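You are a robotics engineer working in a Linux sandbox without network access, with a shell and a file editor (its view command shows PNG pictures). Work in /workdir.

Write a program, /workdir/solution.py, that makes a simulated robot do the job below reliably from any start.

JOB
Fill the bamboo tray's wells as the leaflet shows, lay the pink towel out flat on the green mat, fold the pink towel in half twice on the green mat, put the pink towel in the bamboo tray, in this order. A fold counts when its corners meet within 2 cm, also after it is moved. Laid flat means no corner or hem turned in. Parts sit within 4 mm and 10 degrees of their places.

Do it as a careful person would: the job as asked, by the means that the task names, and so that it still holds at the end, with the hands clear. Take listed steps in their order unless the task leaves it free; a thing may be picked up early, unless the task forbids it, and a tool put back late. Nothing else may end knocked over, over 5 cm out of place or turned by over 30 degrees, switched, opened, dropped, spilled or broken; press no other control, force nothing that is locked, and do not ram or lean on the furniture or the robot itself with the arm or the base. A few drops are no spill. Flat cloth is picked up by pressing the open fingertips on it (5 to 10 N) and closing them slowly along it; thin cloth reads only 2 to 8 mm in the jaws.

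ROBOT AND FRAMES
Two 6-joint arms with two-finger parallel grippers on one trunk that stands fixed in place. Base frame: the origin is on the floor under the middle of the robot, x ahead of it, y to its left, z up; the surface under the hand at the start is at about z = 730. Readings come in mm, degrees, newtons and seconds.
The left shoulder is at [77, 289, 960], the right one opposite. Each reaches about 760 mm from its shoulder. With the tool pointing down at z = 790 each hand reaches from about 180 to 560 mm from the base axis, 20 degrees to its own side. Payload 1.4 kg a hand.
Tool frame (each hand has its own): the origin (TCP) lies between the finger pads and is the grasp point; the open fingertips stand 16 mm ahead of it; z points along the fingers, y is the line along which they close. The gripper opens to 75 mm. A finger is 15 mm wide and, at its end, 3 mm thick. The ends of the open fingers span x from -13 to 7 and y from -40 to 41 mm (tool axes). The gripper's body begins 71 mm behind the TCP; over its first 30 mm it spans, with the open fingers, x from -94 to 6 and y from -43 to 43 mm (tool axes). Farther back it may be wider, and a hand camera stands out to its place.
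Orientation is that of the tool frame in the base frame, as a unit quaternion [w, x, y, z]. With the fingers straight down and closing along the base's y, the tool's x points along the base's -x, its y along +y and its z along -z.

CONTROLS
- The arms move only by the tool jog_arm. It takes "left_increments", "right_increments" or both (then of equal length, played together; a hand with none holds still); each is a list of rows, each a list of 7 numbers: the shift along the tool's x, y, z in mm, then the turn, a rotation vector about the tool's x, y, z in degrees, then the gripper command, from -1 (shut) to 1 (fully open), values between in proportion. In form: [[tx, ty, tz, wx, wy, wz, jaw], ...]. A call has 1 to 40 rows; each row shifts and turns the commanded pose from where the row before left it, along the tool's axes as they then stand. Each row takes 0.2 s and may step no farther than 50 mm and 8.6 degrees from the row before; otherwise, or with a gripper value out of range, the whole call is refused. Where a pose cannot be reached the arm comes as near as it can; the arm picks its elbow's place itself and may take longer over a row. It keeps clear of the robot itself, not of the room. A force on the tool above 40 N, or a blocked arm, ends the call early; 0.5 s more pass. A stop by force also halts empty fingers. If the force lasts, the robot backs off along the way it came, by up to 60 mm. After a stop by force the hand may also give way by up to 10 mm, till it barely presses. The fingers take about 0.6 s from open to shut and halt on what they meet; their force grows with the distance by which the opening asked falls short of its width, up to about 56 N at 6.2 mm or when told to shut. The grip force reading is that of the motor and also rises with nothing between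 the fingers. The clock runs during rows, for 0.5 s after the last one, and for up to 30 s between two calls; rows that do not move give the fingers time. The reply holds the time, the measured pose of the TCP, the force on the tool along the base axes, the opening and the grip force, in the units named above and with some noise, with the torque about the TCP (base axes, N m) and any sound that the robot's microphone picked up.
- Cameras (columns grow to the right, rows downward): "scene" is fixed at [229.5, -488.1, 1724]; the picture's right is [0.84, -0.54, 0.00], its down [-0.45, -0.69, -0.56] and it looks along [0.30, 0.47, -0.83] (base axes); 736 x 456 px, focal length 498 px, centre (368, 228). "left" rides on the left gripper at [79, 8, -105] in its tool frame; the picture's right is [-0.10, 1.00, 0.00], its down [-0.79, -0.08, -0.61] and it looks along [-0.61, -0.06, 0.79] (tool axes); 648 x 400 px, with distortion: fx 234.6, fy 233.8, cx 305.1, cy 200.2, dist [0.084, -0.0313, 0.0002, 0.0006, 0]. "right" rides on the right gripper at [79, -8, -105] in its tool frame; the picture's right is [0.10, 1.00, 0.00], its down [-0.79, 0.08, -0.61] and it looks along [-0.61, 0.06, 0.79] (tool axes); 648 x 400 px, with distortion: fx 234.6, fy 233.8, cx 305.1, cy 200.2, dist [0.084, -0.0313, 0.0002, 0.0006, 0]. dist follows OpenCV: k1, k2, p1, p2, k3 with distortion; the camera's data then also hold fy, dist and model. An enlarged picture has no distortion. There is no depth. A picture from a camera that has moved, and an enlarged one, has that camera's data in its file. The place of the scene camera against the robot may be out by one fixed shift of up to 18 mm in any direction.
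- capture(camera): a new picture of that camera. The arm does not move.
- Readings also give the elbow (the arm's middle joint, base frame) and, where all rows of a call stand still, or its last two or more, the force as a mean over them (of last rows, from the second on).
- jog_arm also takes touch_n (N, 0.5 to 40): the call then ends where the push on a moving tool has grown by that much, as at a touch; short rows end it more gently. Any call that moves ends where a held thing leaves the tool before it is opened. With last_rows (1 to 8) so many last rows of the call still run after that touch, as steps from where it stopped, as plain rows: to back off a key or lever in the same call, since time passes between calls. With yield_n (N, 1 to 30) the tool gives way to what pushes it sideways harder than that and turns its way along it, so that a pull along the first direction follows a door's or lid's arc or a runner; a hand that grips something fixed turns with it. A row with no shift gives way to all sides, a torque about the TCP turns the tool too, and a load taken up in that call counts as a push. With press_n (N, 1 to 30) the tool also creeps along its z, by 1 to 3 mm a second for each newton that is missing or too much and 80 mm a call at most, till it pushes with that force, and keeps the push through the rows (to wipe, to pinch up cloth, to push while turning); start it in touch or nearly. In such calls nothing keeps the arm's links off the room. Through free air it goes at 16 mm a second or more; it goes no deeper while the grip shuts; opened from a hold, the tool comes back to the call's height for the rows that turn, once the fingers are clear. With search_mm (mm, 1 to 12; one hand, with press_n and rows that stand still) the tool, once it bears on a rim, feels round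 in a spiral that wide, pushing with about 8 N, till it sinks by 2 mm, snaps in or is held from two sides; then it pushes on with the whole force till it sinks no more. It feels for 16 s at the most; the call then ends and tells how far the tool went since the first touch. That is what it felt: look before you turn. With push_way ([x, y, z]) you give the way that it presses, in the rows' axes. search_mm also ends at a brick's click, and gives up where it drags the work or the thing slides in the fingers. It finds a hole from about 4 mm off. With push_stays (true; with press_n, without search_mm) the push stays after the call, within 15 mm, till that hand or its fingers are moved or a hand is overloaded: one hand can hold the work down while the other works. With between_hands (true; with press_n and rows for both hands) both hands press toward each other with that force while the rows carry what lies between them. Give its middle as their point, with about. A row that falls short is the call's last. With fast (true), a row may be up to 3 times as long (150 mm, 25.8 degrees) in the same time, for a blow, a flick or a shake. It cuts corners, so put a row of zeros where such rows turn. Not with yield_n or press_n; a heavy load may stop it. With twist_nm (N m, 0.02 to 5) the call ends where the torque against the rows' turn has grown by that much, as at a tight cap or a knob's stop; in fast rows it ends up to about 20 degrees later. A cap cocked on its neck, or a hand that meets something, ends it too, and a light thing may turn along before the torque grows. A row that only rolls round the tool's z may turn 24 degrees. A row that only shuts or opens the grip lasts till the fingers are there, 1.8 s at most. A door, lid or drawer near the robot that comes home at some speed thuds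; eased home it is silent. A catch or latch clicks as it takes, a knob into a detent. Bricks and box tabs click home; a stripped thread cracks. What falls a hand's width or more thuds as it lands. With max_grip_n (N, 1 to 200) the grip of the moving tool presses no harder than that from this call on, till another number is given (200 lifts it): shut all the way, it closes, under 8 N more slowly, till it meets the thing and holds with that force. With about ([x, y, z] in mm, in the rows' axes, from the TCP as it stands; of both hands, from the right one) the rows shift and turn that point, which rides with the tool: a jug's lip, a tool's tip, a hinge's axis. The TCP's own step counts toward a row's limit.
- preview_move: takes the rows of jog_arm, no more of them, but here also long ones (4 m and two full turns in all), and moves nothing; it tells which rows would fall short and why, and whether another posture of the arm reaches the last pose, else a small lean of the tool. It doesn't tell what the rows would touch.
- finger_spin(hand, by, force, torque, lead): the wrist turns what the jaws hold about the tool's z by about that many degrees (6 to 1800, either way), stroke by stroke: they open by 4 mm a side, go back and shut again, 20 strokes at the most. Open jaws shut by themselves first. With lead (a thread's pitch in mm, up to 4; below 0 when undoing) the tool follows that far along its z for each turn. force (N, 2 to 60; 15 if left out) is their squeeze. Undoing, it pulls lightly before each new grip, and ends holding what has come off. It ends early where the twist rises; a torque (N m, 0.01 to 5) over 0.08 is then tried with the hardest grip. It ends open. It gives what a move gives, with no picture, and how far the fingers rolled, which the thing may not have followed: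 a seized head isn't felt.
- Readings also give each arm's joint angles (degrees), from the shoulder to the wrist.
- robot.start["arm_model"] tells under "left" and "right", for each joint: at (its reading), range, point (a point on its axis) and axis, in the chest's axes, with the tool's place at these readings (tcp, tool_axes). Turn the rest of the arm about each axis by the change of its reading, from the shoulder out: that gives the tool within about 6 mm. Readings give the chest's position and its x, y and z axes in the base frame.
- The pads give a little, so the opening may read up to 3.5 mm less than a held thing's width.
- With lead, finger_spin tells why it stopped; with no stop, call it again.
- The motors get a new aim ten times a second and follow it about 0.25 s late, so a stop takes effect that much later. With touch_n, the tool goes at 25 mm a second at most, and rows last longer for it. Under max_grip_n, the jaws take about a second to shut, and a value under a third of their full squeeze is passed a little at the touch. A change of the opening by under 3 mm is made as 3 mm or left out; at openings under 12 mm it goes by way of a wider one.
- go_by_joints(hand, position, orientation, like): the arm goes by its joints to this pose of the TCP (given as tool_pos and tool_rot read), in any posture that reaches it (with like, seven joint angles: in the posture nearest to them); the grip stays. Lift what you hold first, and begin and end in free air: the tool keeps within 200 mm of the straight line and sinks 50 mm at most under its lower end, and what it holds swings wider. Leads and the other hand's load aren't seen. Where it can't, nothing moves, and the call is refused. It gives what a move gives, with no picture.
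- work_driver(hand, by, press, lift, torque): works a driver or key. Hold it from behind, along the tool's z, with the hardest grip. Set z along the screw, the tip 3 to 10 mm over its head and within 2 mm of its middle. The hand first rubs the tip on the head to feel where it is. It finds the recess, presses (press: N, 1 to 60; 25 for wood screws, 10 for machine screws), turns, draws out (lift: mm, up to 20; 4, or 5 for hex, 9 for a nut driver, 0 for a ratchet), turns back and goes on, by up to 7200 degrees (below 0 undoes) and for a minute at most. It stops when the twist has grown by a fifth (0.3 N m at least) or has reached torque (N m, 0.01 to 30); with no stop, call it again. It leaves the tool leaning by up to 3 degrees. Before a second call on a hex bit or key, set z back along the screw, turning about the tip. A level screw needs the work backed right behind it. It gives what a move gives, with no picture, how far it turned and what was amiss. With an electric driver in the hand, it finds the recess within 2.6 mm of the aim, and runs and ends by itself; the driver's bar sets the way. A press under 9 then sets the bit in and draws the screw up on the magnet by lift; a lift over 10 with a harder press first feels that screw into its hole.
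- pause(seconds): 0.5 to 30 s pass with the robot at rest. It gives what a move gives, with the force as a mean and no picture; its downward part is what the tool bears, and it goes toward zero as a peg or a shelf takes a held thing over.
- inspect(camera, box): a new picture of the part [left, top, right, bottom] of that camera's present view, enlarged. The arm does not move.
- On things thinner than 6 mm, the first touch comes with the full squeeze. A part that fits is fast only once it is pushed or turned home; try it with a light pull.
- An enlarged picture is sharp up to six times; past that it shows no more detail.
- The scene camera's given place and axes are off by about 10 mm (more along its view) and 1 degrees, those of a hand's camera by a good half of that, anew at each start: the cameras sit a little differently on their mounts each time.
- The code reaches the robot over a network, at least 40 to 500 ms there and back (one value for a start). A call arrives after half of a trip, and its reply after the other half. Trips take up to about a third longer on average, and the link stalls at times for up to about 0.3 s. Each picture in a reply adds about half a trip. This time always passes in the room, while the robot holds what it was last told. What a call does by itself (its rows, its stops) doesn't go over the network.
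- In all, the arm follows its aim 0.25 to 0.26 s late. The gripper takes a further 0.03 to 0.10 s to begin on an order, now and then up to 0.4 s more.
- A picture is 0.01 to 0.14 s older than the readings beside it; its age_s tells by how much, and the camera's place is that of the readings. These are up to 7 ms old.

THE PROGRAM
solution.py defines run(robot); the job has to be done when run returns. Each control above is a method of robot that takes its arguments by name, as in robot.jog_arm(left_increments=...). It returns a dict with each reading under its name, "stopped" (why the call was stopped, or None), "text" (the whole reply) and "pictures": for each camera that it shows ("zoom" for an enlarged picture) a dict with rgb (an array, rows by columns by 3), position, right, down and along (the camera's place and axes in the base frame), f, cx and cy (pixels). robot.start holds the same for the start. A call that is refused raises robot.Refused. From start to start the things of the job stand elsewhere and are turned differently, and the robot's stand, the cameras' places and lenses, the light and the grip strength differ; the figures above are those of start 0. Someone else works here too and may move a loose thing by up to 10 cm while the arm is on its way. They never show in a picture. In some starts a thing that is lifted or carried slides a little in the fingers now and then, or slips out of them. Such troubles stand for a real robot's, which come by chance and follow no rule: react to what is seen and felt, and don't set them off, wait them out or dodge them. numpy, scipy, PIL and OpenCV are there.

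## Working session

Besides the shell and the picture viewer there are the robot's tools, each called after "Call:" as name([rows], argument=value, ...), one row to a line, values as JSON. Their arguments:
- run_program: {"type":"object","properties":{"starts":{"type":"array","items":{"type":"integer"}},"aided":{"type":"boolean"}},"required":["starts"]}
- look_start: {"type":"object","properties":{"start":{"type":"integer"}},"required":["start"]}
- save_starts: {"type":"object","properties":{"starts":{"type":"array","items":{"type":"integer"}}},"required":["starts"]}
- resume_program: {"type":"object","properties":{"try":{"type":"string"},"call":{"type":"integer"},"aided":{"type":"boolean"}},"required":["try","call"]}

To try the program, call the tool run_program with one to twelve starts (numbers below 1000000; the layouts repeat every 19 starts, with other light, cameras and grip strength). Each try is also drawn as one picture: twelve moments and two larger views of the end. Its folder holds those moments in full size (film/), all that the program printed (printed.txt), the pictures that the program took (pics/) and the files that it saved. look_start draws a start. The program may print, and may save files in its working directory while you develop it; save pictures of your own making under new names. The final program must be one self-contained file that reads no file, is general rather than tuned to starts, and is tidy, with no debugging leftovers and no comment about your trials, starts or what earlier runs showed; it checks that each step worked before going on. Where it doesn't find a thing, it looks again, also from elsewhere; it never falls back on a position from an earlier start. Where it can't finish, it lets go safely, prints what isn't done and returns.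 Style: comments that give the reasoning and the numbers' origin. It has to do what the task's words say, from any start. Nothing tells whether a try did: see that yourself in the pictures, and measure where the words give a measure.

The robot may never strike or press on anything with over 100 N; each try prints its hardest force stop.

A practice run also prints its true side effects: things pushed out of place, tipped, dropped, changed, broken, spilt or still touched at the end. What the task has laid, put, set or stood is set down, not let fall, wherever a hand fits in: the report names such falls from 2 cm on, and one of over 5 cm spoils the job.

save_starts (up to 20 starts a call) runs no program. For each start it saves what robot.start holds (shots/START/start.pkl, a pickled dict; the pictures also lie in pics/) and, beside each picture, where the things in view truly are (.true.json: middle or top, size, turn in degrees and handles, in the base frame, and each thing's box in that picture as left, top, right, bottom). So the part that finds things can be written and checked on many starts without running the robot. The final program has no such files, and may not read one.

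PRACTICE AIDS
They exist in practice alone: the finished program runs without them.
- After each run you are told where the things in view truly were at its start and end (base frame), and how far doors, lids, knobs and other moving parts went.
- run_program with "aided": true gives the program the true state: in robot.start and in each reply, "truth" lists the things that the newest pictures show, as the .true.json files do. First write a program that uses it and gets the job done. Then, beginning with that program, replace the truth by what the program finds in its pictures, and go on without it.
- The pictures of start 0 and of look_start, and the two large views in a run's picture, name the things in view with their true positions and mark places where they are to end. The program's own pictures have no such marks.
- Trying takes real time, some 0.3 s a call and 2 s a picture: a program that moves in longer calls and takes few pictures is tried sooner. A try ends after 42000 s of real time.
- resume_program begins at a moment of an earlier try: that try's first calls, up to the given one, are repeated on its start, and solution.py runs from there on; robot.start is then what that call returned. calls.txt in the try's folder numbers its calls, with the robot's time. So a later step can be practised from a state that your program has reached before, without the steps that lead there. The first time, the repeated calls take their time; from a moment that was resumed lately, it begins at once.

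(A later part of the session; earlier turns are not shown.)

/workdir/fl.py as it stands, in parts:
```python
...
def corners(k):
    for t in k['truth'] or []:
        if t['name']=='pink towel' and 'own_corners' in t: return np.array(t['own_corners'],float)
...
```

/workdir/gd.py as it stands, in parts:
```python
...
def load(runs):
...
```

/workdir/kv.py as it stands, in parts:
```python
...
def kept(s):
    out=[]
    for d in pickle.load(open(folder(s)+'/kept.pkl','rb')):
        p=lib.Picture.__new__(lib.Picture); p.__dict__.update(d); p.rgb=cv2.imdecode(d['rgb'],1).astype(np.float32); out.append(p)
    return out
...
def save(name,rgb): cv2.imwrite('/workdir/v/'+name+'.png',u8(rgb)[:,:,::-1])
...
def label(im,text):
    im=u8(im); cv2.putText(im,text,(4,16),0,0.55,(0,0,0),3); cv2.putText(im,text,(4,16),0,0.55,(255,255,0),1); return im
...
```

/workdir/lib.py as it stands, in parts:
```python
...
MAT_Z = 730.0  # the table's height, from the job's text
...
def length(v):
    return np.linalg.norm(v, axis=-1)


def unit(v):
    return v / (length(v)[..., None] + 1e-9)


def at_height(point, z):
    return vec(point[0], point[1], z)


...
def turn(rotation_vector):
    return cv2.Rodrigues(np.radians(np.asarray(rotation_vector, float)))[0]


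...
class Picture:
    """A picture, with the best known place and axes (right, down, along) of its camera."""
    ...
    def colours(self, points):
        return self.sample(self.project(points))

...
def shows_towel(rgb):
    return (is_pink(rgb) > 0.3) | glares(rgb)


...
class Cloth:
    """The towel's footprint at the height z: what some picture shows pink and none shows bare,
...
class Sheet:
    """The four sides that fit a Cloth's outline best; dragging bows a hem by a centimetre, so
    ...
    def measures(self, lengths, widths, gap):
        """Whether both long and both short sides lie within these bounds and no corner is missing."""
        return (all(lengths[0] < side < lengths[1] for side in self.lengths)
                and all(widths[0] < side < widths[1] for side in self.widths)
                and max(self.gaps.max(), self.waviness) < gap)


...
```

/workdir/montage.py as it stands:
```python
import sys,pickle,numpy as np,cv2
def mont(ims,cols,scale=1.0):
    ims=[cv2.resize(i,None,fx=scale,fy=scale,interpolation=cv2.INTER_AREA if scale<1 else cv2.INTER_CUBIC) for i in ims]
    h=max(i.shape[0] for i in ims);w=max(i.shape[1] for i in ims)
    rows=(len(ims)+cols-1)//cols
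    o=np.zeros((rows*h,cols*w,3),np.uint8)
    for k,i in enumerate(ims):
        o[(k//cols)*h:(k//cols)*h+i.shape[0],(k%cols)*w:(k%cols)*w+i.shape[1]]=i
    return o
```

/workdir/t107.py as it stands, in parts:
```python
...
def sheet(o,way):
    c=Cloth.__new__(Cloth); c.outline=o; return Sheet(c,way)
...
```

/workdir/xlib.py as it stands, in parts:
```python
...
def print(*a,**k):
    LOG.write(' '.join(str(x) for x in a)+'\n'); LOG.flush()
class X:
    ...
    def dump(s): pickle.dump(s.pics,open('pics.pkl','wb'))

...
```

```bash
cd /workdir && sed -n 1,60p p2_see.py && cat fl.py | head -50 && grep -n "def keep" -A14 devhead.py
```

```text
# ---------------------------------------------------------------------------------------------
# Pictures and colours
# ---------------------------------------------------------------------------------------------

# Hulls in tool axes that hold a shut finger and the gripper's body as its own camera sees them.
FINGER_HULL = np.array([(8, -2, 18), (8, 6, 18), (-13, 6, 18), (8, -3, -71), (-94, -3, -71),
                        (8, 35, -60), (-40, 43, -60)], float)
BODY_HULL = np.array([(x, y, z) for x in (-94, 12) for y in (-62, 62) for z in (-62, -100)], float)


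class Picture:
    """A picture, with the best known place and axes (right, down, along) of its camera."""

    def __init__(self, data, hand=None):
        self.rgb = cv2.GaussianBlur(np.asarray(data["rgb"], np.float32), (0, 0), 0.6)
        self.focal = vec(data["f"], data.get("fy", data["f"]))
        self.centre = vec(data["cx"], data["cy"])
        self.dist = data.get("dist")
        u, _, vt = np.linalg.svd(np.stack([data["right"], data["down"], data["along"]], 1))
        self.place, self.axes = vec(*data["position"]), u @ vt
        self.hand = hand
        self.size = vec(self.rgb.shape[1], self.rgb.shape[0])

    def project(self, points):
        """Pixels of the points; what is behind or far beside the camera lands off the picture."""
        local = (points - self.place) @ self.axes
        xy = local[..., :2] / np.maximum(local[..., 2:], 1e-3)
        if self.dist is not None:
            k1, k2 = self.dist[:2]
            r2 = np.minimum((xy**2).sum(-1, keepdims=True), 2.9)  # the polynomial folds beyond
            xy = xy * (1 + k1 * r2 + k2 * r2**2)
        return np.clip(xy * self.focal + self.centre, -1e4, 1e4)

    def rays(self, pixels):
        xy = seen = (np.asarray(pixels, float) - self.centre) / self.focal
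        if self.dist is not None:
            k1, k2 = self.dist[:2]
            for _ in range(8):
                r2 = np.minimum((xy**2).sum(-1, keepdims=True), 2.9)
                xy = seen / (1 + k1 * r2 + k2 * r2**2)
        return unit(xy @ self.axes[:, :2].T + self.axes[:, 2])

    def on_level(self, pixels, z):
        """Where the pixels' rays meet the height z."""
        rays = self.rays(pixels)
        return self.place + rays * (z - self.place[2]) / np.minimum(rays[..., 2:], -1e-3)

    def holds(self, pixels, margin=2):
        return ((pixels > margin) & (pixels < self.size - 1 - margin)).all(-1)

    def sample(self, pixels):
        """Colours at an array of pixels (two leading axes); black off the picture."""
        pixels = pixels.astype(np.float32)
        return cv2.remap(self.rgb, pixels[..., 0], pixels[..., 1], cv2.INTER_LINEAR)

    def colours(self, points):
        return self.sample(self.project(points))

"""table of all flips with true layer identities -> flips.pkl"""
import pickle,glob,sys,numpy as np,re
from lib import *
def corners(k):
    for t in k['truth'] or []:
        if t['name']=='pink towel' and 'own_corners' in t: return np.array(t['own_corners'],float)
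def matc(k):
    for t in k['truth']:
        if t['name']=='green mat' and 'top' in t: return np.array(t['top'],float)
def cal(k,mat): return to_base(mat,corners(k)-at_height(matc(k),0))
def rows(runs):
  out=[]
  for r in runs:
    for f in sorted(glob.glob(f'runs/{r}_*/kept.pkl')):
        K=pickle.load(open(f,'rb')); log=open(f.replace('kept.pkl','log.txt')).read().split('\n')
        for i,k in enumerate(K):
            if k['tag']!='unrolled': continue
            si=next(j for j in range(i,-1,-1) if K[j]['tag']=='shut'); s=K[si]
            b=next(x for x in K[si::-1] if x['tag']=='cloth'); e=next(x for x in K[i::-1] if x['tag']=='end')
            mat=k['state'][Calibration.MAT]; B,S,E,U=(cal(x,mat) for x in(b,s,e,k))
            o=np.argsort(B[:,1]); R,L=o[:2],o[2:]
            hem={0:1,1:0,2:3,3:2}
            L1,L2=sorted(L,key=lambda j:B[j,2]+U[j,2]+E[j,2]+B[hem[j],2]-0.3*U[hem[j],2]); L4,L3=hem[L1],hem[L2]
            d=dict(run=f.split('/')[1],n=k['n'],B=B,S=S,E=E,U=U,idx=[L1,L2,L3,L4],t0=s['tip'],w0=s['width'],te=e['tip'],we=e['width'])
            d['back']=any(x['tag']=='end' for x in K[max(0,si-14):si] if x['n']>s['n']-45)
            nxt=next((j for j in range(i+1,len(K)) if K[j]['tag']=='unrolled'),len(K))
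            fr=next((j for j in range(i,nxt) if K[j]['tag']=='free'),None)
            if fr is not None:
                sj=next(j for j in range(fr,-1,-1) if K[j]['tag']=='shut'); cj=next(j for j in range(sj,-1,-1) if K[j]['tag']=='cloth')
                d.update(T=cal(K[fr],mat),P=cal(K[cj],mat),PS=cal(K[sj],mat),tp=K[sj]['tip'],wp=K[sj]['width'],outP=K[cj]['outline'],toolp=K[sj]['tool'],np_=K[sj]['n'],ncl=K[cj]['n'])
                tj=next((j for j in range(fr,nxt) if K[j]['tag']=='cloth'),None)
                if tj: d.update(T2=cal(K[tj],mat),outT=K[tj]['outline'])
            uj=next((j for j in range(i,nxt) if K[j]['tag']=='cloth'),None)
            if uj: d.update(outU=K[uj]['outline'],U2=cal(K[uj],mat))
            d['outB']=b['outline']; out.append(d)
  return out
if __name__=='__main__':
    R=rows(sys.argv[1:]); pickle.dump(R,open('flips.pkl','wb')); print(len(R))
7:def keep(tag,picture,**extra):
8-    d={k:v for k,v in picture.__dict__.items() if k!='rgb'}
9-    d.update(extra); d.update(tag=tag,n=_D['n'],truth=_D['truth'],rgb=picture.rgb.round().astype('uint8'))
10-    import cv2
11-    d['rgb']=cv2.imencode('.png',d['rgb'])[1]
12-    if _D['rig'] is not None: d['state']=_D['rig'].calibration.state.copy()
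13-    _KEPT.append(d)
14-def truth(name,key='centre'):
15-    for t in _D['truth'] or []:
16-        if t['name']==name and key in t: return _np.array(t[key])
17-class Proxy:
18-    def __init__(s,robot): s._r=robot; s.start=robot.start; s.Refused=robot.Refused; _D['truth']=robot.start.get('truth')
19-    def __getattr__(s,name):
20-        f=getattr(s._r,name)
21-        def call(**k):
```

```bash
cd /workdir && cat > t112.py <<'E'
"""collect packet looks -> packs.pkl"""
import pickle,glob,sys,numpy as np
from lib import *
from fl import corners
out=[]
for r in sys.argv[1:]:
  for f in sorted(glob.glob(f'runs/{r}_*/kept.pkl')):
    K=pickle.load(open(f,'rb'))
    for i,k in enumerate(K):
        if k['tag']!='cloth' or not 0.24<k['area']/(418*276)<0.36: continue
        prev=next((x['tag'] for x in K[i-1::-1] if x['tag'] not in('look','close')),None)
        if prev not in('unrolled','free'): continue
        j=i-1
        while K[j]['tag']=='look': j-=1
        C=corners(k)
        if C is None: continue
        out.append(dict(run=f.split('/')[1],i=i,prev=prev,pics=K[j+1:i],outline=k['outline'],C=C,mx=max(length((a-b)[:2]) for a in C for b in C)))
pickle.dump(out,open('packs.pkl','wb')); print(len(out))
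E
time python3 t112.py 106 107 108 109 110 111
cat > t113.py <<'E'
import pickle,numpy as np,cv2,sys
from lib import *
from kv import *
P=pickle.load(open('packs.pkl','rb'))
def pic(d):
    p=Picture.__new__(Picture); p.__dict__.update(d); p.rgb=cv2.imdecode(d['rgb'],1).astype(np.float32); return p
def rumple(p,sheet,z,inset=28,show=False):
    a,b=np.mgrid[-sheet.lengths.mean()/2+22:sheet.lengths.mean()/2-inset,-sheet.widths.mean()/2+inset:sheet.widths.mean()/2-22]
    rgb=p.colours(at_height(sheet.middle,z)+a[...,None]*sheet.along-b[...,None]*sheet.across*-1)
    ok=ndimage.binary_erosion(rgb.max(-1)>8,iterations=8,border_value=1)
    if ok.mean()<0.5: return np.nan,rgb
    light=np.log(rgb[...,1]+10)
    g=[np.subtract(*(ndimage.gaussian_filter(light,s,o) for s in (2,6))) for o in ((1,0),(0,1))]
    m=np.hypot(*g)*ok
    return np.sort(m.ravel())[-100]*1000,rgb
rows=[]
for d in P:
    c=Cloth.__new__(Cloth); c.outline=d['outline']; C=d['C']
    way=unit(at_height(np.median(C,0)-d['outline'].mean(0),0)); sh=Sheet(c,turn(Z*-35)@way)
    if not sh.measures((185,240),(112,175),30): continue
    r=[rumple(pic(k),sh,MAT_Z+24+5*(d['prev']=='free')) for k in d['pics']]
    v=[x[0] for x in r]
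    rows.append((np.nanmin(v),np.nanmax(v),d['mx'],d['run'],d['i'],d['prev'],[x[1] for x in r]))
rows.sort(key=lambda r:-r[1])
for r in rows[:45]: print('%5.1f %5.1f m%3.0f'%r[:3],*r[3:6])
print(len(rows)); print('bad but smooth',[(round(r[1],1),round(r[2]),r[3],r[4]) for r in rows[45:] if r[2]>30])
print(np.percentile([r[1] for r in rows if r[2]<25],[10,50,90,97,100]))
save('a',mont([label(cv2.resize(np.hstack(r[6][:2]),(200,200)),'%.0f %.0f m%.0f'%r[:3]) for r in rows[:48]],8))
E
python3 t113.py
```

```text
179
 25.7 156.3 m 19 108_start133 99 free
 78.9 132.4 m 70 110_start179 182 unrolled
 20.5 120.2 m 49 110_start175 111 unrolled
 10.5 118.9 m 53 108_start133 52 unrolled
114.7 117.7 m 84 108_start126 94 unrolled
 66.3 116.7 m 59 108_start137 89 unrolled
 40.9 105.2 m 72 106_start106 51 unrolled
 84.2  99.0 m116 111_start172 222 unrolled
 35.2  94.2 m 49 109_start147 212 unrolled
 48.4  85.3 m 69 106_start108 46 unrolled
 34.2  75.7 m113 110_start161 261 unrolled
 62.2  72.9 m 71 109_start158 264 unrolled
 42.6  72.8 m 84 109_start145 109 unrolled
 33.8  42.2 m 16 109_start159 226 unrolled
 35.0  41.6 m 72 106_start97 39 unrolled
 12.6  39.0 m 14 111_start174 108 unrolled
 24.0  35.4 m 21 108_start124 52 free
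  8.1  34.9 m 17 109_start150 195 free
 26.5  34.1 m 14 109_start143 97 unrolled
 27.7  32.4 m 45 108_start139 113 free
 25.9  32.3 m 19 109_start145 142 unrolled
 30.6  30.6 m 97 111_start188 107 unrolled
  8.5  30.2 m 20 110_start168 276 unrolled
 20.0  27.7 m 21 109_start143 255 unrolled
 24.7  26.7 m 16 109_start153 98 unrolled
 19.9  25.4 m 85 106_start99 65 unrolled
 22.9  24.2 m 15 109_start143 151 unrolled
 17.8  22.1 m 17 111_start183 163 free
 20.9  22.0 m 22 109_start153 163 unrolled
 20.7  20.9 m 17 109_start157 193 unrolled
 20.8  20.9 m 19 109_start157 160 unrolled
 17.8  20.2 m 31 108_start142 95 free
 20.0  20.2 m 31 106_start101 88 unrolled
 17.4  19.9 m 17 109_start145 189 unrolled
 11.3  19.4 m 22 111_start183 109 unrolled
 16.1  19.3 m 13 111_start174 204 unrolled
  9.3  19.3 m 18 111_start174 120 free
 17.8  19.3 m 10 111_start183 151 unrolled
 18.9  19.1 m 16 109_start145 231 unrolled
 17.1  17.9 m 15 109_start157 96 unrolled
 15.5  17.7 m 25 106_start108 76 unrolled
 13.8  16.5 m 15 111_start171 228 unrolled
  7.5  16.4 m  8 110_start168 103 unrolled
 15.2  16.2 m 17 109_start145 243 free
 14.4  16.0 m 21 109_start153 110 free
177
bad but smooth [(np.float32(14.0), 40, '109_start153', 248), (np.float32(11.1), 31, '109_start152', 204), (np.float32(9.5), 37, '109_start147', 265), (np.float32(8.4), 33, '110_start164', 112), (np.float32(6.1), 43, '111_start185', 167)]
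[  7.19695024  10.13275814  20.76679993  34.70929523 156.32196045]
real	0m4.324s
user	0m1.877s
sys	0m1.781s
```

View /workdir/v/a.png

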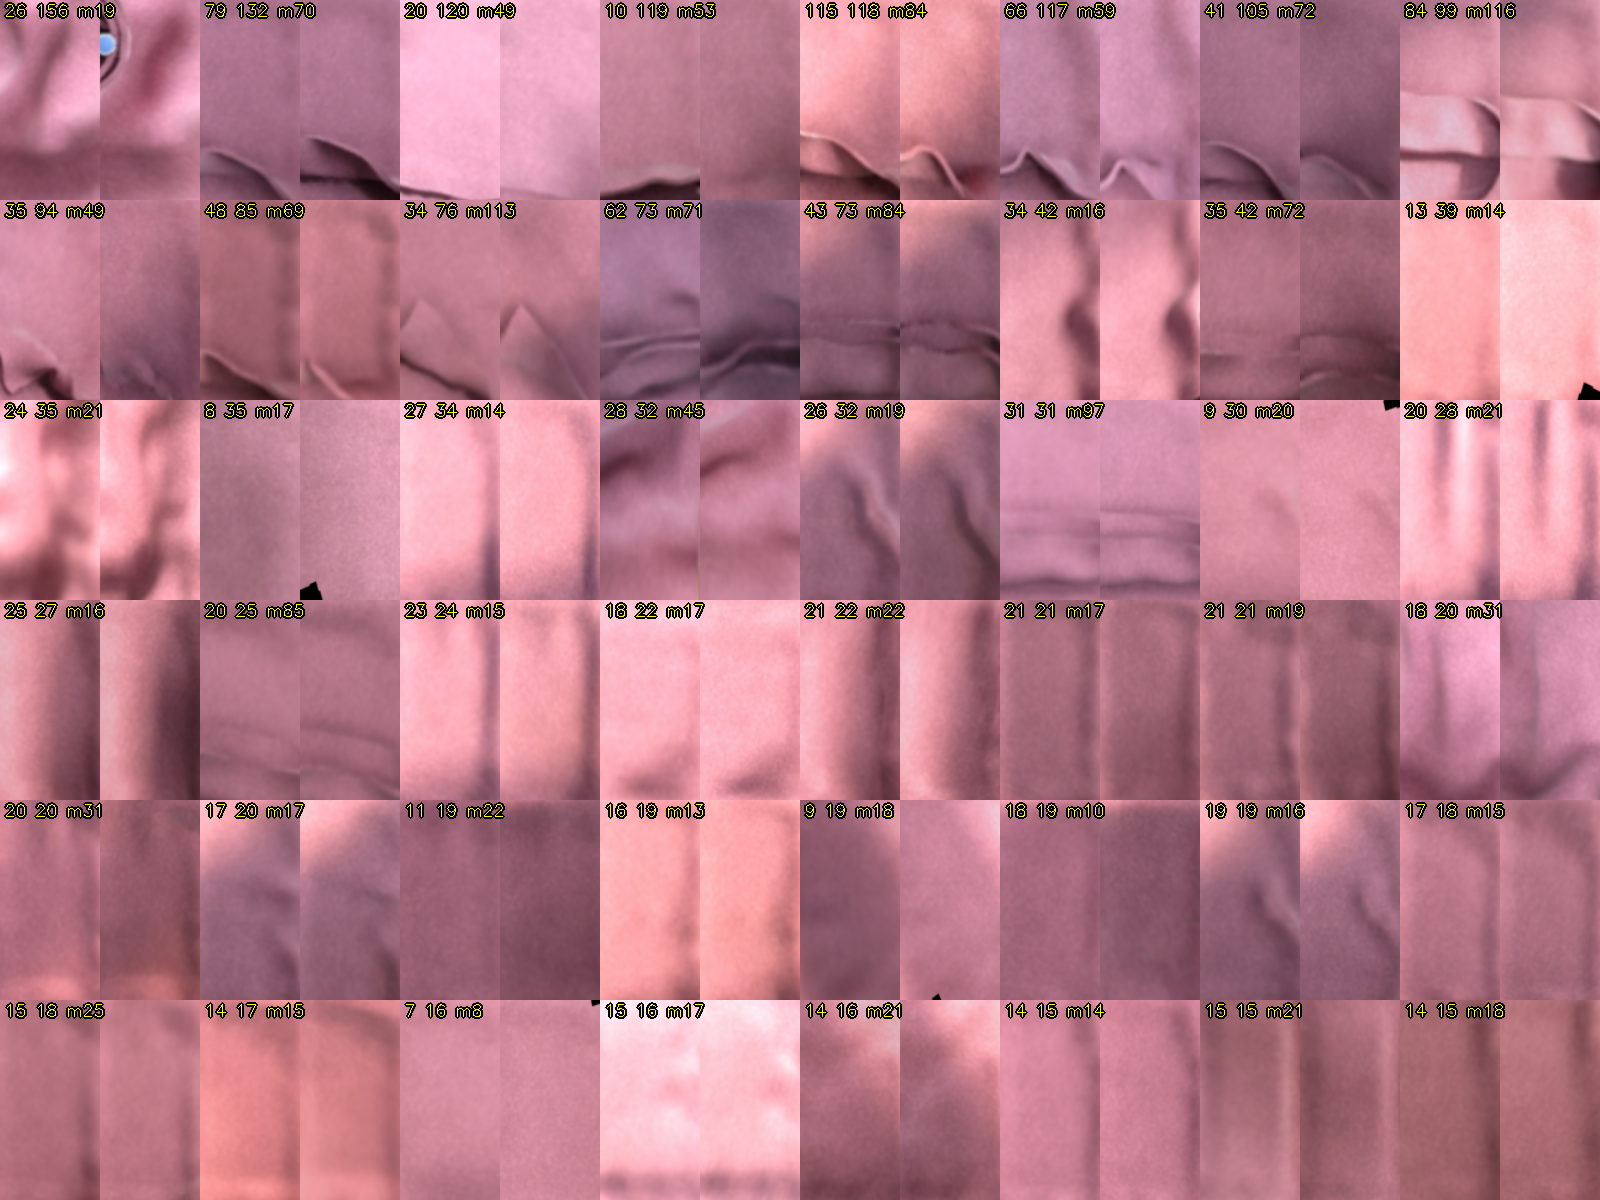

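```bash
cd /workdir && cat > t113.py <<'E'
import pickle,numpy as np,cv2,sys
from lib import *
from kv import *
P=pickle.load(open('packs.pkl','rb'))
def pic(d):
    p=Picture.__new__(Picture); p.__dict__.update(d); p.rgb=cv2.imdecode(d['rgb'],1).astype(np.float32); return p
S1,S2,SA,N,INS=map(float,sys.argv[1:6])
def rumple(p,sheet,z):
    a,b=np.mgrid[-60:sheet.lengths.mean()/2-INS,-50:50]
    rgb=p.colours(at_height(sheet.middle,z)+a[...,None]*sheet.along+b[...,None]*sheet.across)
    ok=ndimage.binary_erosion(shows_towel(cv2.GaussianBlur(rgb,(0,0),1))|(rgb.max(-1)>1),iterations=12,border_value=1)
    if ok.mean()<0.5: return np.nan,rgb
    light=np.log(rgb[...,1]+10)
    m=abs(np.subtract(*(ndimage.gaussian_filter(light,(s,SA),(1,0)) for s in (S1,S2))))*ok
    return np.percentile(m.max(0),N)*1000,rgb
rows=[]
for d in P:
    if d['prev']=='free': continue
    c=Cloth.__new__(Cloth); c.outline=d['outline']; C=d['C']
    way=unit(at_height(np.median(C,0)-d['outline'].mean(0),0)); sh=Sheet(c,turn(Z*-35)@way)
    if not sh.measures((185,240),(112,175),30): continue
    r=[rumple(pic(k),sh,MAT_Z+24+5*(d['prev']=='free')) for k in d['pics']]
    v=[x[0] for x in r]
    rows.append((np.nanmin(v),np.nanmax(v),d['mx'],d['run'],d['i'],d['prev'],[x[1] for x in r]))
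rows.sort(key=lambda r:-r[1])
print(sys.argv[1:],' '.join('%.0f(m%.0f)'%r[1:3] for r in rows[:24]))
print('  bad but smooth',[(round(float(r[1]),1),round(r[2])) for r in rows[24:] if r[2]>35], np.percentile([r[1] for r in rows if r[2]<25],[10,50,90,97,100]).round(1))
save('a',mont([label(cv2.resize(np.hstack(r[6][:2]),(200,200)),'%.0f %.0f m%.0f'%r[:3]) for r in rows[:24]],8))
E
python3 t113.py 1.2 3 3 75 28; python3 t113.py 1.2 3 5 75 30;python3 t113.py 1.2 3 5 60 33; python3 t113.py 1.5 4 4 80 32; python3 t113.py 1 2.5 4 70 32
```

```text
['1.2', '3', '3', '75', '28'] 143(m49) 104(m70) 99(m53) 83(m84) 79(m116) 69(m59) 65(m72) 63(m71) 55(m69) 53(m84) 51(m113) 48(m49) 45(m72) 32(m85) 27(m97) 11(m25) 11(m15) 11(m13) 10(m16) 10(m23) 10(m10) 10(m17) 10(m40) 10(m28)
  bad but smooth [(8.5, 37)] [ 5.6  7.6  9.2 10.3 10.7]
['1.2', '3', '5', '75', '30'] 121(m49) 95(m70) 93(m53) 78(m116) 69(m84) 61(m71) 54(m59) 45(m84) 45(m72) 44(m72) 41(m49) 40(m69) 38(m113) 29(m85) 26(m97) 10(m30) 10(m21) 9(m14) 9(m25) 9(m21) 9(m15) 8(m10) 8(m28) 8(m31)
  bad but smooth [(8.2, 40), (6.8, 37)] [4.7 6.3 7.8 8.7 9.6]
['1.2', '3', '5', '60', '33'] 102(m49) 88(m70) 86(m53) 74(m116) 66(m84) 54(m71) 40(m84) 38(m59) 37(m69) 36(m113) 35(m72) 32(m72) 26(m49) 26(m97) 17(m85) 8(m25) 8(m10) 8(m22) 8(m21) 7(m22) 7(m31) 7(m11) 7(m28) 7(m10)
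  bad but smooth [(6.9, 40), (6.6, 37)] [4.4 5.6 6.8 7.4 8. ]
['1.5', '4', '4', '80', '32'] 140(m49) 117(m53) 107(m70) 90(m116) 84(m84) 72(m71) 66(m59) 62(m72) 58(m84) 57(m113) 57(m69) 52(m72) 42(m49) 35(m85) 30(m97) 12(m30) 11(m31) 11(m14) 10(m21) 10(m17) 9(m25) 9(m22) 9(m13) 9(m10)
  bad but smooth [(8.4, 40), (7.4, 37)] [ 5.   6.6  8.5  9.4 10.6]
['1', '2.5', '4', '70', '32'] 128(m49) 95(m70) 92(m53) 71(m84) 70(m116) 53(m71) 51(m59) 45(m84) 44(m72) 41(m72) 39(m113) 39(m69) 31(m49) 26(m85) 25(m97) 10(m14) 10(m25) 9(m28) 9(m30) 9(m40) 9(m11) 9(m10) 9(m28) 9(m16)
  bad but smooth [(7.4, 37)] [ 5.2  6.8  8.2  8.8 10.3]
```

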